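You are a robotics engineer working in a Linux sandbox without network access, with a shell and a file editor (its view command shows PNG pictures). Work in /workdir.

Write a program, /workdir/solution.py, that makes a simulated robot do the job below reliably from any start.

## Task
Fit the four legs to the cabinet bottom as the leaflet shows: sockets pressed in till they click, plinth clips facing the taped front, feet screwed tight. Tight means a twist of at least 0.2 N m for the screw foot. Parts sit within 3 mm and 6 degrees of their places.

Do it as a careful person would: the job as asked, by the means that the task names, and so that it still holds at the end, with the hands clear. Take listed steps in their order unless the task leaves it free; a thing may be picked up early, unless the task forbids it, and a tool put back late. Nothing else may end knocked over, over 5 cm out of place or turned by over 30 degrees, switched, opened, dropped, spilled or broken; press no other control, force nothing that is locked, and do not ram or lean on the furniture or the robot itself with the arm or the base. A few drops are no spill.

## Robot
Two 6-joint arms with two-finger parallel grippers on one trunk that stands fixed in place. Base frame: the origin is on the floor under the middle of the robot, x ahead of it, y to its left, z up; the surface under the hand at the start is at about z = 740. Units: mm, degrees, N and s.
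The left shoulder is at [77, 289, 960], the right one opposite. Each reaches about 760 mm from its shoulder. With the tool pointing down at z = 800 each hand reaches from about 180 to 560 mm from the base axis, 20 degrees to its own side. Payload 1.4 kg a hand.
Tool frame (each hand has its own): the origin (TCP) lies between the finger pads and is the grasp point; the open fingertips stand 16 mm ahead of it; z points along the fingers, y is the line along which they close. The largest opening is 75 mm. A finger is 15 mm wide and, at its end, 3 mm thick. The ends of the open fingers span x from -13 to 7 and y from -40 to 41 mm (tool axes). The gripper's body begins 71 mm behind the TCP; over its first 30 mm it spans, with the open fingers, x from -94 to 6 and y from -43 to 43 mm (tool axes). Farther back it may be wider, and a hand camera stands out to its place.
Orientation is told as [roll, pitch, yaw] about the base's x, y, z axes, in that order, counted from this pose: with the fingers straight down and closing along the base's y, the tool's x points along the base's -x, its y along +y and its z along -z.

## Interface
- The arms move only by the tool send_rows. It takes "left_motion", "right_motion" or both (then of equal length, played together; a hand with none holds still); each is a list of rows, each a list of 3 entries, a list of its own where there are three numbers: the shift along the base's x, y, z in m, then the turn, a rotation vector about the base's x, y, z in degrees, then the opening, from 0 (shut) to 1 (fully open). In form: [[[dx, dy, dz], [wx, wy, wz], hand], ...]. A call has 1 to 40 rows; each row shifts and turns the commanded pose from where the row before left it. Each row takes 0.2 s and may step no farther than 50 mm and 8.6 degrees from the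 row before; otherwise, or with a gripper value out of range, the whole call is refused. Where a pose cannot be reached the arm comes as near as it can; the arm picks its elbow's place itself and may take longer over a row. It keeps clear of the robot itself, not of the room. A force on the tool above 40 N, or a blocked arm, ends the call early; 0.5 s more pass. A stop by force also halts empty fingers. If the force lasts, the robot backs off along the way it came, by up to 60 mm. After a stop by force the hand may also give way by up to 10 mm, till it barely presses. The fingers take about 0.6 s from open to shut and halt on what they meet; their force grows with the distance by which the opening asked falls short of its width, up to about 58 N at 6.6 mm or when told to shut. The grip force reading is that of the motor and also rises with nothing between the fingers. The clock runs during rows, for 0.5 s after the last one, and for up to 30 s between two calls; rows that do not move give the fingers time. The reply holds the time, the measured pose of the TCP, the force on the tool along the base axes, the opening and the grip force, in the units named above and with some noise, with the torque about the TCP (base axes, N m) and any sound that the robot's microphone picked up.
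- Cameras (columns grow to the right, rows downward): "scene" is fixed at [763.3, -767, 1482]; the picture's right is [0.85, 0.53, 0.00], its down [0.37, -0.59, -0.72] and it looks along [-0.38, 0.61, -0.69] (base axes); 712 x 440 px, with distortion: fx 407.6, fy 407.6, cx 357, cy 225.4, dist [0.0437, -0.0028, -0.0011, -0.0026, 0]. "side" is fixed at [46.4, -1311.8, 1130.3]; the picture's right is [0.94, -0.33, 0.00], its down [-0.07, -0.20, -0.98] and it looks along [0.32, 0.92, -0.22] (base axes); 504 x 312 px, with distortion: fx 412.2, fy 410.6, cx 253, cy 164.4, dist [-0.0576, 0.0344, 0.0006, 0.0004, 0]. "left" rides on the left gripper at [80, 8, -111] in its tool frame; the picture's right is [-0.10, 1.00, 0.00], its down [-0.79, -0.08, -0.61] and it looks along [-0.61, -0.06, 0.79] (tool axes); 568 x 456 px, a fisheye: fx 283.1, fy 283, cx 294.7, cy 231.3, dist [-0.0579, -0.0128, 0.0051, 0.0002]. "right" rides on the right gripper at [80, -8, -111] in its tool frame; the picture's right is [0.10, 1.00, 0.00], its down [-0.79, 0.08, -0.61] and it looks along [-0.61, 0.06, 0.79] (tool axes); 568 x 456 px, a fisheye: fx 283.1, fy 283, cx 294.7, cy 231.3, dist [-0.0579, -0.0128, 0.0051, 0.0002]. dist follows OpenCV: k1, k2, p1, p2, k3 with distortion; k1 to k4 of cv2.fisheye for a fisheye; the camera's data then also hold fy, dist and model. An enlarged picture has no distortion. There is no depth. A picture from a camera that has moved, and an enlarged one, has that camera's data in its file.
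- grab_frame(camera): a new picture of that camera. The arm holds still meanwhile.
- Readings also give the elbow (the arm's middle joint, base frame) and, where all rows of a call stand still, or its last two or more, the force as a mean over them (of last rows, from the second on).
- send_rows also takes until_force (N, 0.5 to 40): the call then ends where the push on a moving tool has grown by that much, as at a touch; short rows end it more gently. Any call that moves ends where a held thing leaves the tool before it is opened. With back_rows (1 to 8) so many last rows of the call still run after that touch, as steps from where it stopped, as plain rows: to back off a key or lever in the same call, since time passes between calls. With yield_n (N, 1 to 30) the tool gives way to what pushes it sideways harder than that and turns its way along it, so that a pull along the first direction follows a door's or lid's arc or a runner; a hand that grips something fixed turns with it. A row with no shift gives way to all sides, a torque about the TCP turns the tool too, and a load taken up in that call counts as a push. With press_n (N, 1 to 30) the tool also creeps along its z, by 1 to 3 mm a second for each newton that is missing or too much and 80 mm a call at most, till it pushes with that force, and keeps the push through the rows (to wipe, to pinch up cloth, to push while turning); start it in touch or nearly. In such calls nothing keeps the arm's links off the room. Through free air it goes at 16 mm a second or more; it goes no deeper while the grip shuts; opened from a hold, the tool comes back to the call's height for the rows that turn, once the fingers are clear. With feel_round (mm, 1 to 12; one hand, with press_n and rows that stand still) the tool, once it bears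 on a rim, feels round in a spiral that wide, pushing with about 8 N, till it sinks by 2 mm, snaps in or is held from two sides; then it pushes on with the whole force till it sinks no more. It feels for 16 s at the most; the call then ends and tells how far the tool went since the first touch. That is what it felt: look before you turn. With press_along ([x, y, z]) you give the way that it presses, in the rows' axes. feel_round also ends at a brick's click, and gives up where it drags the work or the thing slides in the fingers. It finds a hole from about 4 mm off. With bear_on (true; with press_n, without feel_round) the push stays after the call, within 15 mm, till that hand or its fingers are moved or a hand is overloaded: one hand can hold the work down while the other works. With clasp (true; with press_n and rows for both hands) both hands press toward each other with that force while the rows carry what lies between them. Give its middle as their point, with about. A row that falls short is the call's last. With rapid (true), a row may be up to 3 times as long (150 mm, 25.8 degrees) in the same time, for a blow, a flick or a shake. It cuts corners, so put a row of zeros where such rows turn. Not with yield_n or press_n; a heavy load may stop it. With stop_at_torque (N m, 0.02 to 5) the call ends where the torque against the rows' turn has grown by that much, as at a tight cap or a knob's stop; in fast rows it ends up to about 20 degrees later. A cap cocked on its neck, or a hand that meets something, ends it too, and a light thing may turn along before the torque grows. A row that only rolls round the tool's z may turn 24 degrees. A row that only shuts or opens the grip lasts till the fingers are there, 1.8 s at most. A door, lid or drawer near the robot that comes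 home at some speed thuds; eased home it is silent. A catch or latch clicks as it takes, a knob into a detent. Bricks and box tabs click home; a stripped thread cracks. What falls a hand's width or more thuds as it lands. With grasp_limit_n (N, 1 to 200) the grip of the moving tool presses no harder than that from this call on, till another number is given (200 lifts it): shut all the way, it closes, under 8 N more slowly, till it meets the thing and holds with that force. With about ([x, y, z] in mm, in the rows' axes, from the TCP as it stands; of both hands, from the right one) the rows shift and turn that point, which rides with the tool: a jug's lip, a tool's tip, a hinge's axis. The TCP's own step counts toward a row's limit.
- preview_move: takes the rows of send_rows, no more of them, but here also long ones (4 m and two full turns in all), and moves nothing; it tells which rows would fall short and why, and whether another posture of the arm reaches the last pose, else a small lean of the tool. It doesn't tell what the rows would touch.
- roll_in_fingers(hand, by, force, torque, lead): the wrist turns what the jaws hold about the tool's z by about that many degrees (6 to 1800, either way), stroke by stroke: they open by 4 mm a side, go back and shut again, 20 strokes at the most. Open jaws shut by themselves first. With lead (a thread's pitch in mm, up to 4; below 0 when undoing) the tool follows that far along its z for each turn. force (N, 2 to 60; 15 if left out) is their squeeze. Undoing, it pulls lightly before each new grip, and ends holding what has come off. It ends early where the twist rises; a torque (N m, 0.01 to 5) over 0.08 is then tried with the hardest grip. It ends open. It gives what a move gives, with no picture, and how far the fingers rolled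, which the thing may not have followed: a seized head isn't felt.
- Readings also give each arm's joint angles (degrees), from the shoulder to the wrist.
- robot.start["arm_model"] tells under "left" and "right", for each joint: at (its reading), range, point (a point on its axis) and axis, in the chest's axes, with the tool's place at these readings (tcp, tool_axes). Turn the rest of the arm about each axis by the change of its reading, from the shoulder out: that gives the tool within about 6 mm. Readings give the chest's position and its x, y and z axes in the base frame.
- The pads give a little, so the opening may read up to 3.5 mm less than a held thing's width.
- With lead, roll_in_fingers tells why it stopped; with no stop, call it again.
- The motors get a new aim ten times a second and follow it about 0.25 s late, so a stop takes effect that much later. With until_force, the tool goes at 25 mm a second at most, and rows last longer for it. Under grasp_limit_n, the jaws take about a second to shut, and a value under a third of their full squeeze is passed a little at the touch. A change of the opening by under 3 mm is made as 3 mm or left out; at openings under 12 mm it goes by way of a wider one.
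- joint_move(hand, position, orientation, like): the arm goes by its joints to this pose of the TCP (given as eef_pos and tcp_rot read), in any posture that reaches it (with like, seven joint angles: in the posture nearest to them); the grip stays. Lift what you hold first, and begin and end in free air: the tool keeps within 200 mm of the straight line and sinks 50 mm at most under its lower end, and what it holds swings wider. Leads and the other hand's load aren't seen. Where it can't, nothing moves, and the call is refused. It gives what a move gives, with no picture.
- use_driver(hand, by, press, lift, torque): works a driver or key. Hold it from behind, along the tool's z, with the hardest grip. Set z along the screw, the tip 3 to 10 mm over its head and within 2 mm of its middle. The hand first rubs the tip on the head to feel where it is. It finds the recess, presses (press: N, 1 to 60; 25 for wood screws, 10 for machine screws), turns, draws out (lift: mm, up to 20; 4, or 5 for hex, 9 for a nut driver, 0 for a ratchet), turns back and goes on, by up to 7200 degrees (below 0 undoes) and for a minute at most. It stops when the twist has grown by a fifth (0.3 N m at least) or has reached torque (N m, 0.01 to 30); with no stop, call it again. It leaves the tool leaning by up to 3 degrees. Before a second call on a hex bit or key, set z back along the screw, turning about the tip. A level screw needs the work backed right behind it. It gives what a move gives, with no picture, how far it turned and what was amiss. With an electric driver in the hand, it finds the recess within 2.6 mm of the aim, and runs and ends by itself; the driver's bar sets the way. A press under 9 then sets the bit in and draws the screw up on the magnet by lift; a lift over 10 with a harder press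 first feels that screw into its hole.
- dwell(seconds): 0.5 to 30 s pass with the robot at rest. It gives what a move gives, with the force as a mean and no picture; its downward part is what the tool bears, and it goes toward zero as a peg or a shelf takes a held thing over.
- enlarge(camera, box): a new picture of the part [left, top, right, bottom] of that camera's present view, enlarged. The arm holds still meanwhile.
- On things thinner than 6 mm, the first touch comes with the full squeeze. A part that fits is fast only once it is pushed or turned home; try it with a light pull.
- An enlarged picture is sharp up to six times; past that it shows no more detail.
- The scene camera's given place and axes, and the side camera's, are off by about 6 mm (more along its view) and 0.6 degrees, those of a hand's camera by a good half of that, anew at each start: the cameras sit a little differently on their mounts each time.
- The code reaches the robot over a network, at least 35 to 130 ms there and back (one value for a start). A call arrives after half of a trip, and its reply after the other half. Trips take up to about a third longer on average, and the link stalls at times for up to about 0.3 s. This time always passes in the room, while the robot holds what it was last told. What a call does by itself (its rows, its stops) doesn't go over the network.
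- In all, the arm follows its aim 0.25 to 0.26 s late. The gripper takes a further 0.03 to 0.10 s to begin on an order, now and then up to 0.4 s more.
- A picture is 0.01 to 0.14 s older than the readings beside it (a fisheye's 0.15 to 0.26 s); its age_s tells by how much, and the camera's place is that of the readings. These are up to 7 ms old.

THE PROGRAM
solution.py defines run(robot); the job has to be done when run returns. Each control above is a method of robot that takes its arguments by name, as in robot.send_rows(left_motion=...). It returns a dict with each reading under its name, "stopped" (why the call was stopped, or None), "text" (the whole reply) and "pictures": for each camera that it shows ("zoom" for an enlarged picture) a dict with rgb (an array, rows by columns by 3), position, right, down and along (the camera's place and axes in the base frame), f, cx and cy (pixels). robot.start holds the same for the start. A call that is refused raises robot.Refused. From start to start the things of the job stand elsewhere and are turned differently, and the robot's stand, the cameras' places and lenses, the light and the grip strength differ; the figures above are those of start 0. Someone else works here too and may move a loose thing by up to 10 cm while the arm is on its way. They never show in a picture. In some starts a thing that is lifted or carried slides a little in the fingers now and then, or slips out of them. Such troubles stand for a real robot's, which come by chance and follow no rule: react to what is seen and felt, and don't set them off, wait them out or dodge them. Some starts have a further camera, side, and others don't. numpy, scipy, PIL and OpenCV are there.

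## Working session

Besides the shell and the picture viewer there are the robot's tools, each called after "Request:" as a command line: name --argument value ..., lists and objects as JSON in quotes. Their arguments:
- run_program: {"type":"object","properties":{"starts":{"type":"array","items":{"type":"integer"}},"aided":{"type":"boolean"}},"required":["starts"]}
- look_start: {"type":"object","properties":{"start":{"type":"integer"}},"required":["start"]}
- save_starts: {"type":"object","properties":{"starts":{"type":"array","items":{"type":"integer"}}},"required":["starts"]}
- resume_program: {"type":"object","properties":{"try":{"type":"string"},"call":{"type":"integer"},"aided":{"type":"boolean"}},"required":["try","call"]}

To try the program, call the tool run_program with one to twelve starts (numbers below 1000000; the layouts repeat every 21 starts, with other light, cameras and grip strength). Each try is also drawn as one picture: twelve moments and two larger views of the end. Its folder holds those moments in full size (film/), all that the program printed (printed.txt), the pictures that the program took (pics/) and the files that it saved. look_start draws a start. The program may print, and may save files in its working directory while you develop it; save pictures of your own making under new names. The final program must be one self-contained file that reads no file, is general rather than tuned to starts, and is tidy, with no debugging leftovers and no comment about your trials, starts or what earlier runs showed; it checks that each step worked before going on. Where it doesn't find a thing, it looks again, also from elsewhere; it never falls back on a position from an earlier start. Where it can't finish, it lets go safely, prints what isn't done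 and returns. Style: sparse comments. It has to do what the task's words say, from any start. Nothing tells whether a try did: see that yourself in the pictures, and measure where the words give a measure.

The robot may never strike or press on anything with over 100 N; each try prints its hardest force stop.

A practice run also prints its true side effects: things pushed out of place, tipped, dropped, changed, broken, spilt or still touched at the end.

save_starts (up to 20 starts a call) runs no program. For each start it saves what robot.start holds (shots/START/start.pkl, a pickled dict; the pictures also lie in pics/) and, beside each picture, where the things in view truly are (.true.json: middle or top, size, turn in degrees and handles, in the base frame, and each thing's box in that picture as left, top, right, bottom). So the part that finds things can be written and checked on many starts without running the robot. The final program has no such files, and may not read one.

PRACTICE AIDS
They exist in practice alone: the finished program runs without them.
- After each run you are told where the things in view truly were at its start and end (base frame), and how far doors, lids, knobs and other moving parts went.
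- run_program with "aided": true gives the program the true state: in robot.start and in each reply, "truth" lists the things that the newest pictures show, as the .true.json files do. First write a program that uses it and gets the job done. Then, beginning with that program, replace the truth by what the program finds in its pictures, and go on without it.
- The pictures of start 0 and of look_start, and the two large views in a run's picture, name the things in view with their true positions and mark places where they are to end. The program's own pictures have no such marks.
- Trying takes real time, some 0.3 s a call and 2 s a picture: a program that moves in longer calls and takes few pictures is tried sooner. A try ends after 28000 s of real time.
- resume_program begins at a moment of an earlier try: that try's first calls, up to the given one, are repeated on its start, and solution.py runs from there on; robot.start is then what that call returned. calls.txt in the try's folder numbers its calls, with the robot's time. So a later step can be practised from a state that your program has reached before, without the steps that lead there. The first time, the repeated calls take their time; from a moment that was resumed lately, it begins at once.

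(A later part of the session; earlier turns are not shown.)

Request:
run_program --starts '[21,24,25,27,28,29,31,34,36,38,39,40]' --aided true

```text
start 21: the program ran to its end; ended at 983 s after 465 calls; force stops 0; side effects: none; picture: runs/018_start21/film.png
truly, at the start (base frame, mm): bottom panel middle [453.0, 1.0, 749.0], turned 175.0 degrees; leg tube middle [432.0, -347.0, 797.0], turned -41.0 degrees; leg tube middle [278.0, -217.0, 788.0], turned -80.0 degrees; leg tube middle [639.0, -334.0, 756.0], turned -91.0 degrees; leg tube middle [651.0, -264.0, 756.0], turned 79.0 degrees; plinth clip middle [359.0, 352.0, 759.0], turned -81.0 degrees; plinth clip middle [373.0, 258.0, 759.0], turned -81.0 degrees; leg socket middle [549.0, 382.0, 770.0], turned -81.0 degrees; leg socket middle [564.0, 288.0, 770.0], turned -81.0 degrees; leg socket middle [452.0, 367.0, 770.0], turned -81.0 degrees; leg socket middle [461.0, 257.0, 770.0], turned 50.0 degrees; screw foot middle [306.0, -317.0, 771.0], turned 141.0 degrees; screw foot middle [391.0, -449.0, 764.0], turned -176.0 degrees; screw foot middle [504.0, -322.0, 771.0], turned 105.0 degrees; screw foot middle [526.0, -501.0, 762.0], turned -140.0 degrees; leg board middle [435.0, -310.0, 749.0], turned -90.0 degrees
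truly, at the end (base frame, mm): bottom panel middle [453.0, 1.0, 749.0], turned 175.0 degrees; leg tube middle [537.0, -110.0, 810.0], turned -64.0 degrees; leg tube middle [553.0, 97.0, 810.0], turned -6.0 degrees; leg tube middle [370.0, 112.0, 810.0], turned -125.0 degrees; leg tube middle [353.0, -96.0, 810.0], turned -64.0 degrees; plinth clip middle [371.0, 118.0, 795.0], turned 175.0 degrees; plinth clip middle [554.0, 102.0, 795.0], turned 176.0 degrees; leg socket middle [536.0, -110.0, 767.0], turned 175.0 degrees; leg socket middle [353.0, -95.0, 767.0], turned 175.0 degrees; leg socket middle [370.0, 112.0, 767.0], turned 175.0 degrees; leg socket middle [553.0, 96.0, 767.0], turned -5.0 degrees; screw foot middle [553.0, 97.0, 867.0], turned -68.0 degrees; screw foot middle [593.0, 185.0, 762.0], turned 59.0 degrees; screw foot middle [504.0, -322.0, 771.0], turned 105.0 degrees; screw foot middle [526.0, -501.0, 762.0], turned -140.0 degrees; leg board middle [435.0, -310.0, 749.0], turned -90.0 degrees
OUT OF PATIENCE
Not done: foot at (-92, -104), foot at (92, -104), foot at (-92, 104), foot at (92, 104)

start 24: the program ran to its end; ended at 1421 s after 540 calls; force stops 0; side effects: none; picture: runs/018_start24/film.png
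truly, at the start (base frame, mm): bottom panel middle [468.0, 3.0, 749.0], turned -81.0 degrees; leg tube middle [339.0, -245.0, 797.0], turned -90.0 degrees; leg tube middle [407.0, -313.0, 797.0], turned 91.0 degrees; leg tube middle [633.0, -332.0, 788.0], turned 148.0 degrees; leg tube middle [631.0, -296.0, 756.0], turned -85.0 degrees; plinth clip middle [341.0, 389.0, 759.0], turned -99.0 degrees; plinth clip middle [326.0, 296.0, 759.0], turned -99.0 degrees; leg socket middle [532.0, 360.0, 770.0], turned -99.0 degrees; leg socket middle [517.0, 266.0, 770.0], turned -99.0 degrees; leg socket middle [435.0, 375.0, 770.0], turned -99.0 degrees; leg socket middle [428.0, 267.0, 770.0], turned 127.0 degrees; screw foot middle [316.0, -351.0, 771.0], turned 41.0 degrees; screw foot middle [402.0, -391.0, 771.0], turned -90.0 degrees; screw foot middle [468.0, -325.0, 771.0], turned -90.0 degrees; screw foot middle [486.0, -506.0, 762.0], turned -57.0 degrees; socket board middle [433.0, 314.0, 750.0], turned -99.0 degrees
truly, at the end (base frame, mm): bottom panel middle [468.0, 3.0, 749.0], turned -81.0 degrees; leg tube middle [556.0, 110.0, 810.0], turned -81.0 degrees; leg tube middle [584.0, -71.0, 810.0], turned 160.0 degrees; leg tube middle [379.0, -103.0, 810.0], turned 160.0 degrees; leg tube middle [351.0, 81.0, 811.0], turned -139.0 degrees; plinth clip middle [374.0, -103.0, 796.0], turned -90.0 degrees; plinth clip middle [345.0, 81.0, 797.0], turned -89.0 degrees; leg socket middle [584.0, -72.0, 767.0], turned -81.0 degrees; leg socket middle [379.0, -103.0, 767.0], turned -81.0 degrees; leg socket middle [351.0, 79.0, 768.0], turned 99.0 degrees; leg socket middle [556.0, 110.0, 767.0], turned 99.0 degrees; screw foot middle [351.0, 83.0,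 863.0], turned 49.0 degrees; screw foot middle [379.0, -103.0, 862.0], turned -5.0 degrees; screw foot middle [556.0, 110.0, 862.0], turned -69.0 degrees; screw foot middle [584.0, -71.0, 863.0], turned -15.0 degrees; socket board middle [433.0, 314.0, 750.0], turned -99.0 degrees
All four legs are fitted.

start 25: the program ran to its end; ended at 1234 s after 452 calls; force stops 0; side effects: none; picture: runs/018_start25/film.png
truly, at the start (base frame, mm): bottom panel middle [455.0, -19.0, 749.0], turned -81.0 degrees; leg tube middle [340.0, -254.0, 797.0], turned -90.0 degrees; leg tube middle [404.0, -254.0, 797.0], turned -90.0 degrees; leg tube middle [468.0, -255.0, 797.0], turned -90.0 degrees; leg tube middle [554.0, -305.0, 797.0], turned -134.0 degrees; plinth clip middle [362.0, 332.0, 759.0], turned -76.0 degrees; plinth clip middle [385.0, 240.0, 759.0], turned -76.0 degrees; leg socket middle [586.0, 377.0, 767.0], turned 10.0 degrees; leg socket middle [572.0, 286.0, 770.0], turned -76.0 degrees; leg socket middle [481.0, 354.0, 770.0], turned 82.0 degrees; leg socket middle [477.0, 263.0, 770.0], turned -76.0 degrees; screw foot middle [313.0, -358.0, 771.0], turned 81.0 degrees; screw foot middle [402.0, -400.0, 771.0], turned -90.0 degrees; screw foot middle [468.0, -335.0, 771.0], turned -90.0 degrees; screw foot middle [476.0, -469.0, 764.0], turned 165.0 degrees; leg board middle [435.0, -319.0, 749.0], turned -90.0 degrees
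truly, at the end (base frame, mm): bottom panel middle [454.0, -19.0, 749.0], turned -82.0 degrees; leg tube middle [544.0, 87.0, 810.0], turned -24.0 degrees; leg tube middle [364.0, -125.0, 810.0], turned -80.0 degrees; leg tube middle [338.0, 57.0, 810.0], turned -81.0 degrees; leg tube middle [570.0, -94.0, 811.0], turned -141.0 degrees; plinth clip middle [333.0, 57.0, 796.0], turned -87.0 degrees; plinth clip middle [359.0, -125.0, 796.0], turned -81.0 degrees; leg socket middle [338.0, 57.0, 767.0], turned -82.0 degrees; leg socket middle [365.0, -125.0, 767.0], turned -82.0 degrees; leg socket middle [544.0, 87.0, 767.0], turned 98.0 degrees; leg socket middle [570.0, -95.0, 767.0], turned -82.0 degrees; screw foot middle [338.0, 57.0, 862.0], turned 143.0 degrees; screw foot middle [364.0, -125.0, 862.0], turned -16.0 degrees; screw foot middle [570.0, -94.0, 863.0], turned -15.0 degrees; screw foot middle [544.0, 87.0, 862.0], turned -51.0 degrees; leg board middle [435.0, -319.0, 749.0], turned -90.0 degrees
All four legs are fitted.

start 27: the program ran to its end; ended at 1294 s after 484 calls; force stops 0; side effects: none; picture: runs/018_start27/film.png
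truly, at the start (base frame, mm): bottom panel middle [472.0, 24.0, 749.0], turned -85.0 degrees; leg tube middle [389.0, -195.0, 797.0], turned -90.0 degrees; leg tube middle [453.0, -195.0, 797.0], turned -90.0 degrees; leg tube middle [517.0, -195.0, 797.0], turned -90.0 degrees; leg tube middle [696.0, -208.0, 756.0], turned -98.0 degrees; plinth clip middle [380.0, 377.0, 759.0], turned -85.0 degrees; plinth clip middle [389.0, 283.0, 759.0], turned -85.0 degrees; leg socket middle [572.0, 395.0, 770.0], turned -85.0 degrees; leg socket middle [581.0, 301.0, 770.0], turned -85.0 degrees; leg socket middle [475.0, 386.0, 770.0], turned -85.0 degrees; leg socket middle [484.0, 292.0, 770.0], turned -85.0 degrees; screw foot middle [362.0, -265.0, 771.0], turned -30.0 degrees; screw foot middle [584.0, -443.0, 762.0], turned -1.0 degrees; screw foot middle [518.0, -275.0, 771.0], turned -90.0 degrees; screw foot middle [584.0, -341.0, 771.0], turned -90.0 degrees; socket board middle [488.0, 327.0, 750.0], turned -85.0 degrees
truly, at the end (base frame, mm): bottom panel middle [472.0, 24.0, 749.0], turned -85.0 degrees; leg tube middle [582.0, -59.0, 811.0], turned -25.0 degrees; leg tube middle [568.0, 124.0, 810.0], turned -23.0 degrees; leg tube middle [375.0, -76.0, 810.0], turned -84.0 degrees; leg tube middle [361.0, 108.0, 810.0], turned -85.0 degrees; plinth clip middle [356.0, 108.0, 796.0], turned -91.0 degrees; plinth clip middle [370.0, -75.0, 796.0], turned -96.0 degrees; leg socket middle [361.0, 107.0, 767.0], turned -85.0 degrees; leg socket middle [375.0, -76.0, 767.0], turned -85.0 degrees; leg socket middle [568.0, 124.0, 767.0], turned -85.0 degrees; leg socket middle [583.0, -59.0, 767.0], turned -85.0 degrees; screw foot middle [568.0, 124.0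, 862.0], turned 37.0 degrees; screw foot middle [361.0, 108.0, 862.0], turned 70.0 degrees; screw foot middle [375.0, -76.0, 862.0], turned -13.0 degrees; screw foot middle [581.0, -59.0, 863.0], turned -34.0 degrees; socket board middle [488.0, 327.0, 750.0], turned -85.0 degrees
All four legs are fitted.

start 28: the program ran to its end; ended at 1371 s after 529 calls; force stops 0; side effects: none; picture: runs/018_start28/film.png
truly, at the start (base frame, mm): bottom panel middle [539.0, 3.0, 749.0], turned -87.0 degrees; leg tube middle [389.0, -245.0, 797.0], turned -90.0 degrees; leg tube middle [453.0, -321.0, 797.0], turned -165.0 degrees; leg tube middle [327.0, -241.0, 788.0], turned -107.0 degrees; leg tube middle [701.0, -247.0, 756.0], turned 89.0 degrees; plinth clip middle [426.0, 360.0, 759.0], turned -85.0 degrees; plinth clip middle [434.0, 266.0, 759.0], turned -85.0 degrees; leg socket middle [617.0, 378.0, 770.0], turned -85.0 degrees; leg socket middle [626.0, 284.0, 770.0], turned -85.0 degrees; leg socket middle [505.0, 382.0, 770.0], turned 136.0 degrees; leg socket middle [529.0, 275.0, 770.0], turned -85.0 degrees; screw foot middle [351.0, -389.0, 771.0], turned -49.0 degrees; screw foot middle [489.0, -405.0, 771.0], turned -179.0 degrees; screw foot middle [518.0, -325.0, 771.0], turned -90.0 degrees; screw foot middle [519.0, -518.0, 762.0], turned -169.0 degrees; leg board middle [485.0, -310.0, 749.0], turned -90.0 degrees
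truly, at the end (base frame, mm): bottom panel middle [538.0, 3.0, 749.0], turned -88.0 degrees; leg tube middle [437.0, -93.0, 810.0], turned -87.0 degrees; leg tube middle [645.0, -85.0, 810.0], turned -149.0 degrees; leg tube middle [637.0, 100.0, 811.0], turned -87.0 degrees; leg tube middle [430.0, 90.0, 810.0], turned 93.0 degrees; plinth clip middle [424.0, 91.0, 796.0], turned -95.0 degrees; plinth clip middle [432.0, -93.0, 796.0], turned -95.0 degrees; leg socket middle [438.0, -94.0, 767.0], turned -88.0 degrees; leg socket middle [430.0, 90.0, 767.0], turned -88.0 degrees; leg socket middle [645.0, -85.0, 767.0], turned 92.0 degrees; leg socket middle [637.0, 99.0, 768.0], turned -88.0 degrees; screw foot middle [437.0, -93.0, 862.0], turned -64.0 degrees; screw foot middle [637.0, 101.0, 863.0], turned -130.0 degrees; screw foot middle [430.0, 90.0, 862.0], turned -43.0 degrees; screw foot middle [645.0, -85.0, 862.0], turned -119.0 degrees; leg board middle [485.0, -310.0, 749.0], turned -90.0 degrees
All four legs are fitted.

start 29: the program ran to its end; ended at 1328 s after 504 calls; force stops 0; side effects: none; picture: runs/018_start29/film.png
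truly, at the start (base frame, mm): bottom panel middle [490.0, 49.0, 749.0], turned 8.0 degrees; leg tube middle [389.0, -195.0, 797.0], turned -90.0 degrees; leg tube middle [453.0, -195.0, 797.0], turned -90.0 degrees; leg tube middle [642.0, -273.0, 788.0], turned -174.0 degrees; leg tube middle [581.0, -195.0, 797.0], turned -90.0 degrees; plinth clip middle [377.0, 412.0, 759.0], turned -82.0 degrees; plinth clip middle [390.0, 318.0, 759.0], turned -82.0 degrees; leg socket middle [568.0, 438.0, 770.0], turned -82.0 degrees; leg socket middle [581.0, 344.0, 770.0], turned -82.0 degrees; leg socket middle [471.0, 425.0, 770.0], turned -82.0 degrees; leg socket middle [484.0, 330.0, 770.0], turned -82.0 degrees; screw foot middle [361.0, -311.0, 771.0], turned -157.0 degrees; screw foot middle [472.0, -405.0, 764.0], turned -153.0 degrees; screw foot middle [518.0, -275.0, 771.0], turned -90.0 degrees; screw foot middle [593.0, -355.0, 771.0], turned 21.0 degrees; leg board middle [485.0, -260.0, 749.0], turned -90.0 degrees
truly, at the end (base frame, mm): bottom panel middle [480.0, 47.0, 749.0], turned 10.0 degrees; leg tube middle [552.0, 166.0, 810.0], turned -50.0 degrees; leg tube middle [407.0, -71.0, 810.0], turned -49.0 degrees; leg tube middle [371.0, 133.0, 810.0], turned -111.0 degrees; leg tube middle [589.0, -38.0, 811.0], turned -48.0 degrees; plinth clip middle [591.0, -44.0, 796.0], turned 15.0 degrees; plinth clip middle [408.0, -76.0, 796.0], turned 10.0 degrees; leg socket middle [371.0, 134.0, 767.0], turned -170.0 degrees; leg socket middle [407.0, -71.0, 767.0], turned -170.0 degrees; leg socket middle [588.0, -39.0, 767.0], turned -170.0 degrees; leg socket middle [552.0, 166.0, 767.0], turned -170.0 degrees; screw foot middle [552.0, 166.0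, 862.0], turned -87.0 degrees; screw foot middle [589.0, -38.0, 863.0], turned 39.0 degrees; screw foot middle [407.0, -71.0, 862.0], turned -63.0 degrees; screw foot middle [371.0, 133.0, 862.0], turned 98.0 degrees; socket board middle [490.0, 367.0, 750.0], turned -82.0 degrees
All four legs are fitted.

start 31: the program ran to its end; ended at 902 s after 461 calls; force stops 0; side effects: none; picture: runs/018_start31/film.png
truly, at the start (base frame, mm): bottom panel middle [433.0, -17.0, 749.0], turned -84.0 degrees; leg tube middle [276.0, -225.0, 788.0], turned -112.0 degrees; leg tube middle [402.0, -293.0, 797.0], turned 100.0 degrees; leg tube middle [630.0, -363.0, 788.0], turned 35.0 degrees; leg tube middle [639.0, -258.0, 756.0], turned 90.0 degrees; plinth clip middle [337.0, 361.0, 759.0], turned -85.0 degrees; plinth clip middle [345.0, 266.0, 759.0], turned -85.0 degrees; leg socket middle [529.0, 377.0, 770.0], turned -85.0 degrees; leg socket middle [537.0, 282.0, 770.0], turned -85.0 degrees; leg socket middle [432.0, 369.0, 770.0], turned -85.0 degrees; leg socket middle [439.0, 274.0, 770.0], turned -85.0 degrees; screw foot middle [336.0, -325.0, 771.0], turned -90.0 degrees; screw foot middle [392.0, -450.0, 762.0], turned 169.0 degrees; screw foot middle [468.0, -325.0, 771.0], turned -90.0 degrees; screw foot middle [530.0, -428.0, 771.0], turned -82.0 degrees; leg board middle [435.0, -310.0, 749.0], turned -90.0 degrees
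truly, at the end (base frame, mm): bottom panel middle [433.0, -16.0, 749.0], turned -85.0 degrees; leg tube middle [339.0, -117.0, 811.0], turned -145.0 degrees; leg tube middle [574.0, -95.0, 819.0], turned 152.0 degrees; leg tube middle [528.0, 86.0, 810.0], turned 95.0 degrees; leg tube middle [321.0, 66.0, 811.0], turned 35.0 degrees; plinth clip middle [333.0, -117.0, 796.0], turned -85.0 degrees; plinth clip middle [315.0, 66.0, 796.0], turned -84.0 degrees; leg socket middle [320.0, 66.0, 767.0], turned -85.0 degrees; leg socket middle [553.0, -97.0, 780.0], turned -84.0 degrees; leg socket middle [338.0, -117.0, 767.0], turned -85.0 degrees; leg socket middle [527.0, 86.0, 767.0], turned -85.0 degrees; screw foot middle [336.0, -325.0, 771.0], turned -90.0 degrees; screw foot middle [392.0, -450.0, 762.0], turned 169.0 degrees; screw foot middle [606.0, -92.0, 878.0], turned -124.0 degrees; screw foot middle [442.0, -136.0, 780.0], turned -77.0 degrees; leg board middle [435.0, -310.0, 749.0], turned -90.0 degrees
OUT OF PATIENCE
Not done: foot at (-92, -104), foot at (92, -104), foot at (-92, 104), foot at (92, 104)

start 34: the program ran to its end; ended at 1418 s after 572 calls; force stops 0; side effects: none; picture: runs/018_start34/film.png
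truly, at the start (base frame, mm): bottom panel middle [535.0, 52.0, 749.0], turned -104.0 degrees; leg tube middle [389.0, -195.0, 797.0], turned -90.0 degrees; leg tube middle [535.0, -311.0, 797.0], turned -97.0 degrees; leg tube middle [484.0, -252.0, 797.0], turned 9.0 degrees; leg tube middle [678.0, -206.0, 788.0], turned -136.0 degrees; plinth clip middle [387.0, 405.0, 759.0], turned -85.0 degrees; plinth clip middle [395.0, 310.0, 759.0], turned -85.0 degrees; leg socket middle [579.0, 423.0, 770.0], turned -85.0 degrees; leg socket middle [587.0, 328.0, 770.0], turned -85.0 degrees; leg socket middle [481.0, 414.0, 770.0], turned -85.0 degrees; leg socket middle [490.0, 319.0, 770.0], turned -85.0 degrees; screw foot middle [386.0, -275.0, 771.0], turned -90.0 degrees; screw foot middle [452.0, -341.0, 771.0], turned -90.0 degrees; screw foot middle [646.0, -313.0, 764.0], turned -121.0 degrees; screw foot middle [560.0, -468.0, 762.0], turned -88.0 degrees; socket board middle [494.0, 355.0, 750.0], turned -85.0 degrees
truly, at the end (base frame, mm): bottom panel middle [534.0, 56.0, 749.0], turned -104.0 degrees; leg tube middle [657.0, 120.0, 811.0], turned -43.0 degrees; leg tube middle [612.0, -59.0, 810.0], turned -105.0 degrees; leg tube middle [455.0, 170.0, 810.0], turned 14.0 degrees; leg tube middle [410.0, -9.0, 810.0], turned -101.0 degrees; plinth clip middle [449.0, 171.0, 796.0], turned -102.0 degrees; plinth clip middle [405.0, -8.0, 796.0], turned -99.0 degrees; leg socket middle [612.0, -59.0, 767.0], turned -104.0 degrees; leg socket middle [657.0, 120.0, 768.0], turned -104.0 degrees; leg socket middle [410.0, -8.0, 767.0], turned 76.0 degrees; leg socket middle [455.0, 170.0, 767.0], turned -104.0 degrees; screw foot middle [657.0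, 121.0, 863.0], turned -11.0 degrees; screw foot middle [455.0, 170.0, 862.0], turned -4.0 degrees; screw foot middle [410.0, -9.0, 862.0], turned -164.0 degrees; screw foot middle [612.0, -60.0, 863.0], turned -23.0 degrees; socket board middle [494.0, 355.0, 750.0], turned -85.0 degrees
All four legs are fitted.

start 36: the program ran to its end; ended at 1335 s after 529 calls; force stops 0; side effects: none; picture: runs/018_start36/film.png
truly, at the start (base frame, mm): bottom panel middle [521.0, -3.0, 749.0], turned -82.0 degrees; leg tube middle [389.0, -245.0, 797.0], turned -90.0 degrees; leg tube middle [453.0, -245.0, 797.0], turned -90.0 degrees; leg tube middle [517.0, -245.0, 797.0], turned -90.0 degrees; leg tube middle [682.0, -231.0, 756.0], turned -93.0 degrees; plinth clip middle [410.0, 350.0, 759.0], turned -82.0 degrees; plinth clip middle [423.0, 256.0, 759.0], turned -82.0 degrees; leg socket middle [601.0, 377.0, 770.0], turned -82.0 degrees; leg socket middle [610.0, 270.0, 770.0], turned 52.0 degrees; leg socket middle [504.0, 364.0, 770.0], turned -82.0 degrees; leg socket middle [517.0, 270.0, 770.0], turned -82.0 degrees; screw foot middle [363.0, -318.0, 771.0], turned 61.0 degrees; screw foot middle [452.0, -391.0, 771.0], turned -90.0 degrees; screw foot middle [561.0, -345.0, 771.0], turned 112.0 degrees; screw foot middle [587.0, -478.0, 762.0], turned 123.0 degrees; leg board middle [485.0, -310.0, 749.0], turned -90.0 degrees
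truly, at the end (base frame, mm): bottom panel middle [519.0, -5.0, 749.0], turned -82.0 degrees; leg tube middle [633.0, -82.0, 811.0], turned -141.0 degrees; leg tube middle [609.0, 101.0, 810.0], turned -21.0 degrees; leg tube middle [428.0, -110.0, 810.0], turned -83.0 degrees; leg tube middle [404.0, 72.0, 810.0], turned -80.0 degrees; plinth clip middle [398.0, 71.0, 796.0], turned -87.0 degrees; plinth clip middle [423.0, -112.0, 796.0], turned -78.0 degrees; leg socket middle [428.0, -110.0, 767.0], turned -82.0 degrees; leg socket middle [404.0, 72.0, 767.0], turned -82.0 degrees; leg socket middle [609.0, 101.0, 767.0], turned -82.0 degrees; leg socket middle [634.0, -82.0, 767.0], turned -82.0 degrees; screw foot middle [609.0, 101.0, 862.0], turned 121.0 degrees; screw foot middle [428.0, -110.0, 862.0], turned -30.0 degrees; screw foot middle [404.0, 72.0, 862.0], turned -173.0 degrees; screw foot middle [632.0, -82.0, 863.0], turned 167.0 degrees; leg board middle [485.0, -310.0, 749.0], turned -90.0 degrees
All four legs are fitted.

start 38: the program ran to its end; ended at 1417 s after 542 calls; force stops 0; side effects: none; picture: runs/018_start38/film.png
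truly, at the start (base frame, mm): bottom panel middle [535.0, 11.0, 749.0], turned -93.0 degrees; leg tube middle [396.0, -249.0, 797.0], turned -6.0 degrees; leg tube middle [503.0, -245.0, 797.0], turned -90.0 degrees; leg tube middle [439.0, -379.0, 797.0], turned 179.0 degrees; leg tube middle [714.0, -170.0, 788.0], turned 52.0 degrees; plinth clip middle [460.0, 379.0, 759.0], turned -97.0 degrees; plinth clip middle [448.0, 285.0, 759.0], turned -97.0 degrees; leg socket middle [702.0, 363.0, 763.0], turned -106.0 degrees; leg socket middle [668.0, 232.0, 767.0], turned -59.0 degrees; leg socket middle [554.0, 367.0, 770.0], turned -97.0 degrees; leg socket middle [542.0, 272.0, 770.0], turned -97.0 degrees; screw foot middle [637.0, -341.0, 771.0], turned 5.0 degrees; screw foot middle [518.0, -451.0, 762.0], turned 130.0 degrees; screw foot middle [550.0, -330.0, 771.0], turned 26.0 degrees; screw foot middle [615.0, -519.0, 762.0], turned -72.0 degrees; leg board middle [535.0, -310.0, 749.0], turned -90.0 degrees
truly, at the end (base frame, mm): bottom panel middle [535.0, 9.0, 749.0], turned -93.0 degrees; leg tube middle [644.0, 95.0, 810.0], turned 25.0 degrees; leg tube middle [633.0, -89.0, 810.0], turned -95.0 degrees; leg tube middle [436.0, 108.0, 810.0], turned -153.0 degrees; leg tube middle [426.0, -76.0, 810.0], turned 26.0 degrees; plinth clip middle [420.0, -76.0, 796.0], turned -95.0 degrees; plinth clip middle [431.0, 108.0, 796.0], turned -95.0 degrees; leg socket middle [426.0, -76.0, 767.0], turned -94.0 degrees; leg socket middle [437.0, 107.0, 767.0], turned -93.0 degrees; leg socket middle [644.0, 95.0, 767.0], turned -93.0 degrees; leg socket middle [633.0, -89.0, 767.0], turned -93.0 degrees; screw foot middle [436.0, 108.0, 862.0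], turned 83.0 degrees; screw foot middle [644.0, 95.0, 862.0], turned -166.0 degrees; screw foot middle [633.0, -89.0, 862.0], turned 50.0 degrees; screw foot middle [426.0, -76.0, 862.0], turned 12.0 degrees; socket board middle [554.0, 306.0, 750.0], turned -97.0 degrees
All four legs are fitted.

start 39: the program ran to its end; ended at 1390 s after 554 calls; force stops 0; side effects: none; picture: runs/018_start39/film.png
truly, at the start (base frame, mm): bottom panel middle [530.0, -61.0, 749.0], turned -92.0 degrees; leg tube middle [389.0, -295.0, 797.0], turned -90.0 degrees; leg tube middle [453.0, -295.0, 797.0], turned -90.0 degrees; leg tube middle [397.0, -436.0, 797.0], turned 76.0 degrees; leg tube middle [642.0, -356.0, 788.0], turned -93.0 degrees; plinth clip middle [393.0, 323.0, 759.0], turned -90.0 degrees; plinth clip middle [394.0, 228.0, 759.0], turned -90.0 degrees; leg socket middle [602.0, 335.0, 770.0], turned -76.0 degrees; leg socket middle [595.0, 211.0, 770.0], turned -48.0 degrees; leg socket middle [488.0, 324.0, 770.0], turned -90.0 degrees; leg socket middle [489.0, 229.0, 770.0], turned -90.0 degrees; screw foot middle [386.0, -375.0, 771.0], turned -90.0 degrees; screw foot middle [489.0, -555.0, 762.0], turned 103.0 degrees; screw foot middle [474.0, -401.0, 771.0], turned 162.0 degrees; screw foot middle [584.0, -441.0, 771.0], turned -90.0 degrees; leg board middle [485.0, -360.0, 749.0], turned -90.0 degrees
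truly, at the end (base frame, mm): bottom panel middle [529.0, -61.0, 749.0], turned -93.0 degrees; leg tube middle [421.0, -149.0, 810.0], turned -150.0 degrees; leg tube middle [429.0, 35.0, 810.0], turned -30.0 degrees; leg tube middle [628.0, -157.0, 811.0], turned 148.0 degrees; leg tube middle [638.0, 26.0, 810.0], turned -31.0 degrees; plinth clip middle [423.0, 34.0, 796.0], turned -87.0 degrees; plinth clip middle [415.0, -150.0, 796.0], turned -80.0 degrees; leg socket middle [421.0, -148.0, 767.0], turned -93.0 degrees; leg socket middle [429.0, 36.0, 767.0], turned -93.0 degrees; leg socket middle [628.0, -158.0, 767.0], turned -93.0 degrees; leg socket middle [637.0, 26.0, 767.0], turned -93.0 degrees; screw foot middle [421.0, -149.0, 862.0], turned -15.0 degrees; screw foot middle [627.0, -157.0, 863.0], turned 153.0 degrees; screw foot middle [429.0, 35.0, 862.0], turned -145.0 degrees; screw foot middle [638.0, 26.0, 863.0], turned -59.0 degrees; leg board middle [485.0, -360.0, 749.0], turned -90.0 degrees
All four legs are fitted.

start 40: the program ran to its end; ended at 848 s after 432 calls; force stops 0; side effects: none; picture: runs/018_start40/film.png
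truly, at the start (base frame, mm): bottom panel middle [421.0, -10.0, 749.0], turned -178.0 degrees; leg tube middle [227.0, -237.0, 788.0], turned -117.0 degrees; leg tube middle [353.0, -245.0, 797.0], turned -90.0 degrees; leg tube middle [227.0, -293.0, 788.0], turned -177.0 degrees; leg tube middle [582.0, -245.0, 756.0], turned -95.0 degrees; plinth clip middle [308.0, 370.0, 759.0], turned -97.0 degrees; plinth clip middle [297.0, 275.0, 759.0], turned -97.0 degrees; leg socket middle [500.0, 346.0, 770.0], turned -97.0 degrees; leg socket middle [488.0, 252.0, 770.0], turned -97.0 degrees; leg socket middle [402.0, 358.0, 770.0], turned -97.0 degrees; leg socket middle [391.0, 264.0, 770.0], turned -97.0 degrees; screw foot middle [264.0, -383.0, 771.0], turned -37.0 degrees; screw foot middle [352.0, -391.0, 771.0], turned -90.0 degrees; screw foot middle [418.0, -325.0, 771.0], turned -90.0 degrees; screw foot middle [451.0, -456.0, 764.0], turned 178.0 degrees; leg board middle [385.0, -310.0, 749.0], turned -90.0 degrees
truly, at the end (base frame, mm): bottom panel middle [421.0, -10.0, 749.0], turned -178.0 degrees; leg tube middle [509.0, 97.0, 810.0], turned -58.0 degrees; leg tube middle [517.0, -111.0, 810.0], turned -118.0 degrees; leg tube middle [332.0, -117.0, 810.0], turned -58.0 degrees; leg tube middle [326.0, 90.0, 810.0], turned 122.0 degrees; plinth clip middle [508.0, 102.0, 796.0], turned -178.0 degrees; plinth clip middle [276.0, 280.0, 759.0], turned -98.0 degrees; leg socket middle [516.0, -111.0, 767.0], turned -178.0 degrees; leg socket middle [326.0, 91.0, 767.0], turned -178.0 degrees; leg socket middle [509.0, 97.0, 767.0], turned -178.0 degrees; leg socket middle [332.0, -117.0, 767.0], turned -178.0 degrees; screw foot middle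 [264.0, -383.0, 771.0], turned -37.0 degrees; screw foot middle [352.0, -391.0, 771.0], turned -90.0 degrees; screw foot middle [418.0, -325.0, 771.0], turned -90.0 degrees; screw foot middle [451.0, -456.0, 764.0], turned 178.0 degrees; socket board middle [403.0, 298.0, 750.0], turned -97.0 degrees
OUT OF PATIENCE
Not done: clip at (92, -104), foot at (-92, -104), foot at (92, -104), foot at (-92, 104), foot at (92, 104)
```

```bash
cd /workdir; for s in 21 24 25 27 28 29 31 34 36 38 39 40; do echo "== $s: $(tail -n1 runs/018_start$s/dev.txt)"; grep ">>>" runs/018_start$s/dev.txt | cut -c1-110 | head -20; done
```

```text
== 21:  465  983 END real 2533
 268  528 >>> clip at (92, -104): it is not where it was.
 304  597 >>> foot at (-92, -104): it lies differently in the fingers.
 320  634 >>> foot at (-92, -104): it is not on its leg.
 463  977 >>> OUT OF PATIENCE
 465  983 >>> Not done: foot at (-92, -104), foot at (92, -104), foot at (-92, 104), foot at (92, 104)
== 24:  540 1420 END real 4288
 186  367 >>> tube at (92, -104): the grasp missed.
 225  444 >>> tube at (-92, -104): it lies differently in the fingers.
 243  474 >>> clip at (92, -104): the grasp missed.
 250  496 >>> clip at (92, -104): the grasp missed.
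 257  517 >>> clip at (92, -104): the grasp missed.
 264  539 >>> clip at (92, -104): the grasp missed.
 270  559 >>> clip at (92, -104): the grasp missed.
 497 1267 >>> foot at (-92, -104): the foot does not turn with the fingers.
 540 1420 >>> All four legs are fitted.
== 25:  452 1234 END real 3885
 452 1234 >>> All four legs are fitted.
== 27:  484 1294 END real 3920
 376  925 >>> foot at (92, -104): it is not where it was.
 484 1294 >>> All four legs are fitted.
== 28:  529 1371 END real 4480
 529 1371 >>> All four legs are fitted.
== 29:  504 1328 END real 4027
 140  282 >>> tube at (92, -104): it lies differently in the fingers.
 184  370 >>> tube at (-92, -104): it lies differently in the fingers.
 251  502 >>> clip at (-92, -104): the grasp missed.
 257  514 >>> clip at (-92, -104): the grasp missed.
 263  526 >>> clip at (-92, -104): the grasp missed.
 368  819 >>> foot at (92, 104): the foot does not turn with the fingers.
 375  828 >>> foot at (92, 104): the foot does not turn with the fingers.
 504 1328 >>> All four legs are fitted.
== 31:  461  902 END real 2147
 288  558 >>> foot at (92, 104): it is not on its leg.
 402  786 >>> foot at (92, 104): the seat does not show where it was.
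 417  808 >>> foot at (92, 104): it is not on its leg.
 460  899 >>> OUT OF PATIENCE
 461  902 >>> Not done: foot at (-92, -104), foot at (92, -104), foot at (-92, 104), foot at (92, 104)
== 34:  572 1418 END real 4602
 109  215 >>> socket at (92, 104): it does not go in.
 120  236 >>> socket at (92, 104): it does not go in.
 127  253 >>> socket at (92, 104): it does not go in.
 186  371 >>> tube at (-92, 104): it lies differently in the fingers.
 292  554 >>> foot at (-92, 104): the grasp missed.
 510 1216 >>> foot at (92, -104): it slipped out of the fingers.
 572 1418 >>> All four legs are fitted.
== 36:  529 1335 END real 4317
 529 1335 >>> All four legs are fitted.
== 38:  542 1417 END real 4398
 542 1417 >>> All four legs are fitted.
== 39:  554 1390 END real 4324
 554 1390 >>> All four legs are fitted.
== 40:  432  848 END real 1992
  82  166 >>> socket at (-92, 104): it lies differently in the fingers.
 232  457 >>> clip at (-92, -104): the grasp missed.
 238  468 >>> clip at (-92, -104): the grasp missed.
 244  480 >>> clip at (-92, -104): the grasp missed.
 250  492 >>> clip at (-92, -104): the grasp missed.
 256  503 >>> clip at (-92, -104): the grasp missed.
 263  516 >>> clip at (-92, -104): the grasp missed.
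 269  528 >>> clip at (-92, -104): the grasp missed.
 274  538 >>> clip at (-92, -104): the grasp missed.
 280  550 >>> clip at (-92, -104): the grasp missed.
 286  562 >>> clip at (-92, -104): the grasp missed.
 292  573 >>> clip at (-92, -104): the grasp missed.
 298  584 >>> clip at (-92, -104): the grasp missed.
 304  596 >>> clip at (-92, -104): the grasp missed.
 309  606 >>> clip at (-92, -104): the grasp missed.
 314  617 >>> clip at (-92, -104): the grasp missed.
 319  628 >>> clip at (-92, -104): the grasp missed.
 325  639 >>> clip at (-92, -104): the grasp missed.
 331  651 >>> clip at (-92, -104): the grasp missed.
 338  663 >>> clip at (-92, -104): the grasp missed.
```

```bash
cd /workdir; sed -n '/== foot/,$p' runs/018_start21/dev.txt | cut -c1-170 | head -120
```

```text
 296  575 == foot (-92, -104) real 1434
 296  575  choose (359.5 -405.0 758.5 y-86.7 l75.1) r(357 -442 770 h-93 t-15 r-0 room71) w57 cpu 0.6
 299  585  loose [ 0.   0.   2.3 -0.3 -1.3  0.4] 0.93 TRUE d[ 32.7 -22.8  -2.5] y-176.0 t75
 299  585  choose (359.6 -405.0 760.8 y-85.3 l74.9) r(357 -442 772 h-93 t-15 r-0 room71) w57 cpu 0.1
 300  588  reach True [-0.8 -0.2 -1.3  0.4  0.1  0.1]
 301  590  squeeze True F[-0.4  1.   0.9] T0.02 w55.0
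 302  591  dest (True, True, '(551.1 110.0 840.0 y67.0 l0.0)', 'r(551 110 878 h59 t60 r0 room64)') cpu 0.0
 304  597  load True [ -2.8   0.6   0.5   0.1 -10.6   0.6] 0.81 TRUE d[  5.1 -10.6  -3.3] y-13.0 t1
 304  597 >>> foot at (-92, -104): it lies differently in the fingers.
 304  597  dest (True, True, '(551.1 110.0 840.0 y67.0 l0.0)', 'r(554 114 876 h59 t49 r-0 room24)') cpu 0.0
 306  599  load False [ 1.5 -0.1 -2.9 -0.9  2.1 -0.5] 0.70 TRUE d[ 6.2 -9.5 -5.1] y-13.0 t11
 306  599  seat [-1.5  0.2  1.5  0.   0.   0. ] 0.88 [-1.6  0.6  1.5  0.2  0.  -0.5]
 310  611  sink True [-0.6 -0.1 23.2  0.2 -0.2 -0. ] -> [ 3.6  2.8 16.5  1.1 -0.2 -0.7] calls 3 F[-0.6  0.3  6.2] T-0.03 w55.0
 311  614  release (-92.3 -106.4 100.3 y-145.3 l0.8) F[-3.6 -3.3  4. ] T0.06 w55.0
 313  617  fitted [ 0.9  3.7 13.  -4.1 -6.6 -0. ] 0.52 TRUE d[15.5 -4.3 -4.8] y-49.0 t40
 313  617  stroke l(549 109 879 h37 t45 r0 room24) span 120
 318  630 panel [-0.9 -0.2  0.   0.   0.   0. ] 0.97
 320  634  fitted [ 0.9  3.7 13.   0.   0.   0. ] 0.40 TRUE d[13.9 -2.5 -5. ] y-49.0 t40
 320  634  tight False 13.0
 320  634 >>> foot at (-92, -104): it is not on its leg.
 333  657 survey (0, 15) f(281 -289 l0) f(478 -305 l0) f(490 -485 l0)
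 344  677 survey (1, 15) f(281 -289 l0) f(478 -305 l0) f(490 -485 l0)
 355  696 survey (-1, 15) f(281 -289 l0) f(478 -305 l0) f(490 -485 l0)
 369  730 survey (0, 50) f(281 -289 l0) f(478 -305 l0) f(490 -485 l0)
 380  750 survey (1, 50) f(281 -289 l0) f(478 -305 l0) f(490 -485 l0)
 391  770 survey (-1, 50) f(281 -289 l0) f(478 -305 l0) f(490 -485 l0)
 405  801 survey (0, 80) f(281 -289 l0) f(478 -305 l0) f(490 -485 l0)
 416  822 survey (1, 80) f(281 -289 l0) f(478 -305 l0) f(490 -485 l0)
 427  843 survey (-1, 80) f(281 -289 l0) f(478 -305 l0) f(490 -485 l0)
 427  843  choose (280.9 -288.7 748.1 y-4.7 l0.4) l(280 -287 787 h-65 t55 r0 room31) w57 cpu 0.4
 430  858  loose [-0.1  2.1  1.7 -0.2  0.4  1.3] 0.71 TRUE d[ 25.2 -30.3  -0.7] y141.0 t0
 430  858  choose (280.8 -286.7 749.7 y-3.4 l0.1) l(280 -285 788 h-63 t55 r0 room32) w57 cpu 0.2
 433  863  reach True [-0.8 -0.5  1.4 -0.1 -0.2 -0.2]
 434  865  squeeze True F[0.  0.6 0.7] T-0.01 w56.0
 435  866  dest (True, True, '(550.2 109.8 840.0 y52.0 l0.0)', 'l(549 110 879 h-8 t55 r-0 room113)') cpu 0.0
 436  871    ! None thud
 437  871  load False [-1.4 -0.1  1.8 -0.2 -0.  -0.4] 0.81 TRUE d[  2.8 -14.1  -0.6] y-163.0 t0
 437  871  seat [-0.2  0.7  0.   0.   0.   0. ] 0.73 [ 0.   0.6  0.  -0.1 -0.1  0. ]
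 439  874  sink True [-0.4  0.4 21.  -0.1  0.2  0. ] -> [ 0.2 -0.1 15.8 -0.  -0.3 -0.2] calls 1 F[ 0.2 -0.4  2. ] T0.03 w56.0
 440  876  release (-90.4 -104.8 96.6 y-160.0 l0.3) F[-0.5  0.   1.8] T0.07 w56.0
 442  880  fitted [-1.2  1.  15.8  0.1  0.1  0.2] 0.90 TRUE d[  3.9 -13.7   0.2] y157.0 t0
 442  880  stroke l(549 108 879 h37 t45 r0 room25) span 120
 444  884  fitted [-0.2  1.  16.6 -0.2  0.  -0. ] 0.85 TRUE d[  2.9 -13.9  -0.6] y157.0 t0
 446  887  reach True [ 1.5 -2.   5.4 -0.8 -0.9  0.1]
 447  889  squeeze True F[ 1.8 -2.   2. ] T0.04 w56.6
 448  893    turn 16 [  -2.3 -119.5] F[-7.   0.6  1. ] T0.13 w56.6
 449  899    turn 22 [ -4.6 119.4] F[ 1.1 -1.5  1. ] T-0.03 w56.6
 449  899  squeeze True F[ 1.1 -1.5  1. ] T-0.03 w56.6
 450  904    turn 16 [  -1.9 -119.9] F[-3.1 -0.1  2.5] T0.09 w56.6
 451  910    turn 22 [  1.6 120.2] F[-1.9  2.7  0.8] T-0.01 w56.6
 451  910  squeeze True F[-1.9  2.7  0.8] T-0.01 w56.6
 452  916    turn 16 [  -2.2 -120.2] F[-3.2  0.2  3.1] T0.03 w56.6
 453  921    turn 22 [ -0.2 120. ] F[-7.8  7.  -0.2] T0.01 w56.6
 453  921  squeeze True F[-7.8  7.  -0.2] T0.01 w56.6
 454  926    turn 16 [  -1.9 -119.8] F[-3.1  0.   2.1] T0.04 w56.6
 455  932    turn 22 [  1.1 119.6] F[ 1.8 -1.3  1.8] T0.00 w56.3
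 455  932  squeeze True F[ 1.8 -1.3  1.8] T0.00 w56.3
 456  937    turn 16 [  -2.2 -120. ] F[-8.6  0.5  1.2] T0.05 w56.3
 457  943    turn 22 [  1.2 119.9] F[-0.6 -0.3  0.2] T0.00 w56.0
 457  943  squeeze True F[-0.6 -0.3  0.2] T0.00 w56.0
 458  948    turn 16 [  -2.5 -119.7] F[-9.3  0.4  0.3] T0.10 w56.0
 459  954    turn 22 [  1.4 119.9] F[ 9.1 -7.1  2.9] T0.06 w56.0
 459  954  squeeze True F[ 9.1 -7.1  2.9] T0.06 w56.0
 460  959    turn 16 [  -3.1 -119.9] F[-9.6  1.4  1.5] T0.09 w56.0
 461  964    turn 22 [ -1.1 119.9] F[-3.2  2.8 -0.6] T0.00 w55.7
 461  964  squeeze True F[-3.2  2.8 -0.6] T0.00 w55.7
 462  971    turn 16 [  -1.6 -120. ] F[-2.4  0.1  2.5] T0.05 w55.7
 463  977    turn 22 [  2.1 119.8] F[ 1.7 -1.3  2.1] T0.01 w55.4
 463  977  squeeze True F[ 1.7 -1.3  2.1] T0.01 w55.4
 463  977 >>> OUT OF PATIENCE
 463  977    turn 16 [0. 0.] F[ 1.7 -1.3  2.1] T0.01 w55.4
 463  977  tight False 5.3
 463  977  release None F[ 1.7 -1.3  2.1] T0.01 w55.4
 465  983 >>> Not done: foot at (-92, -104), foot at (92, -104), foot at (-92, 104), foot at (92, 104)
 465  983 END real 2533
```

```bash
cd /workdir; cat tools/mont.py; python3 tools/mont.py v/m.png 3 0.8 runs/018_start21/s0304_load.jpg runs/018_start21/s0306_load.jpg runs/018_start21/s0313_fitted.jpg runs/018_start21/s0320_fitted.jpg runs/018_start21/s0437_load.jpg runs/018_start21/s0299_loose.jpg
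```

```text
import sys,cv2,numpy as np
def mont(files,cols,out,scale=1.0):
    ims=[cv2.imread(f) if isinstance(f,str) else f for f in files]
    ims=[i for i in ims if i is not None]
    ims=[cv2.resize(i,None,fx=scale,fy=scale,interpolation=cv2.INTER_CUBIC if scale>1 else cv2.INTER_AREA) for i in ims]
    h=max(i.shape[0] for i in ims); w=max(i.shape[1] for i in ims)
    rows=(len(ims)+cols-1)//cols
    M=np.zeros((rows*h,cols*w,3),np.uint8)
    for k,i in enumerate(ims):
        M[k//cols*h:k//cols*h+i.shape[0],k%cols*w:k%cols*w+i.shape[1]]=i
    cv2.imwrite(out,M)
if __name__=='__main__':
    mont(sys.argv[4:],int(sys.argv[2]),sys.argv[1],float(sys.argv[3]))
```

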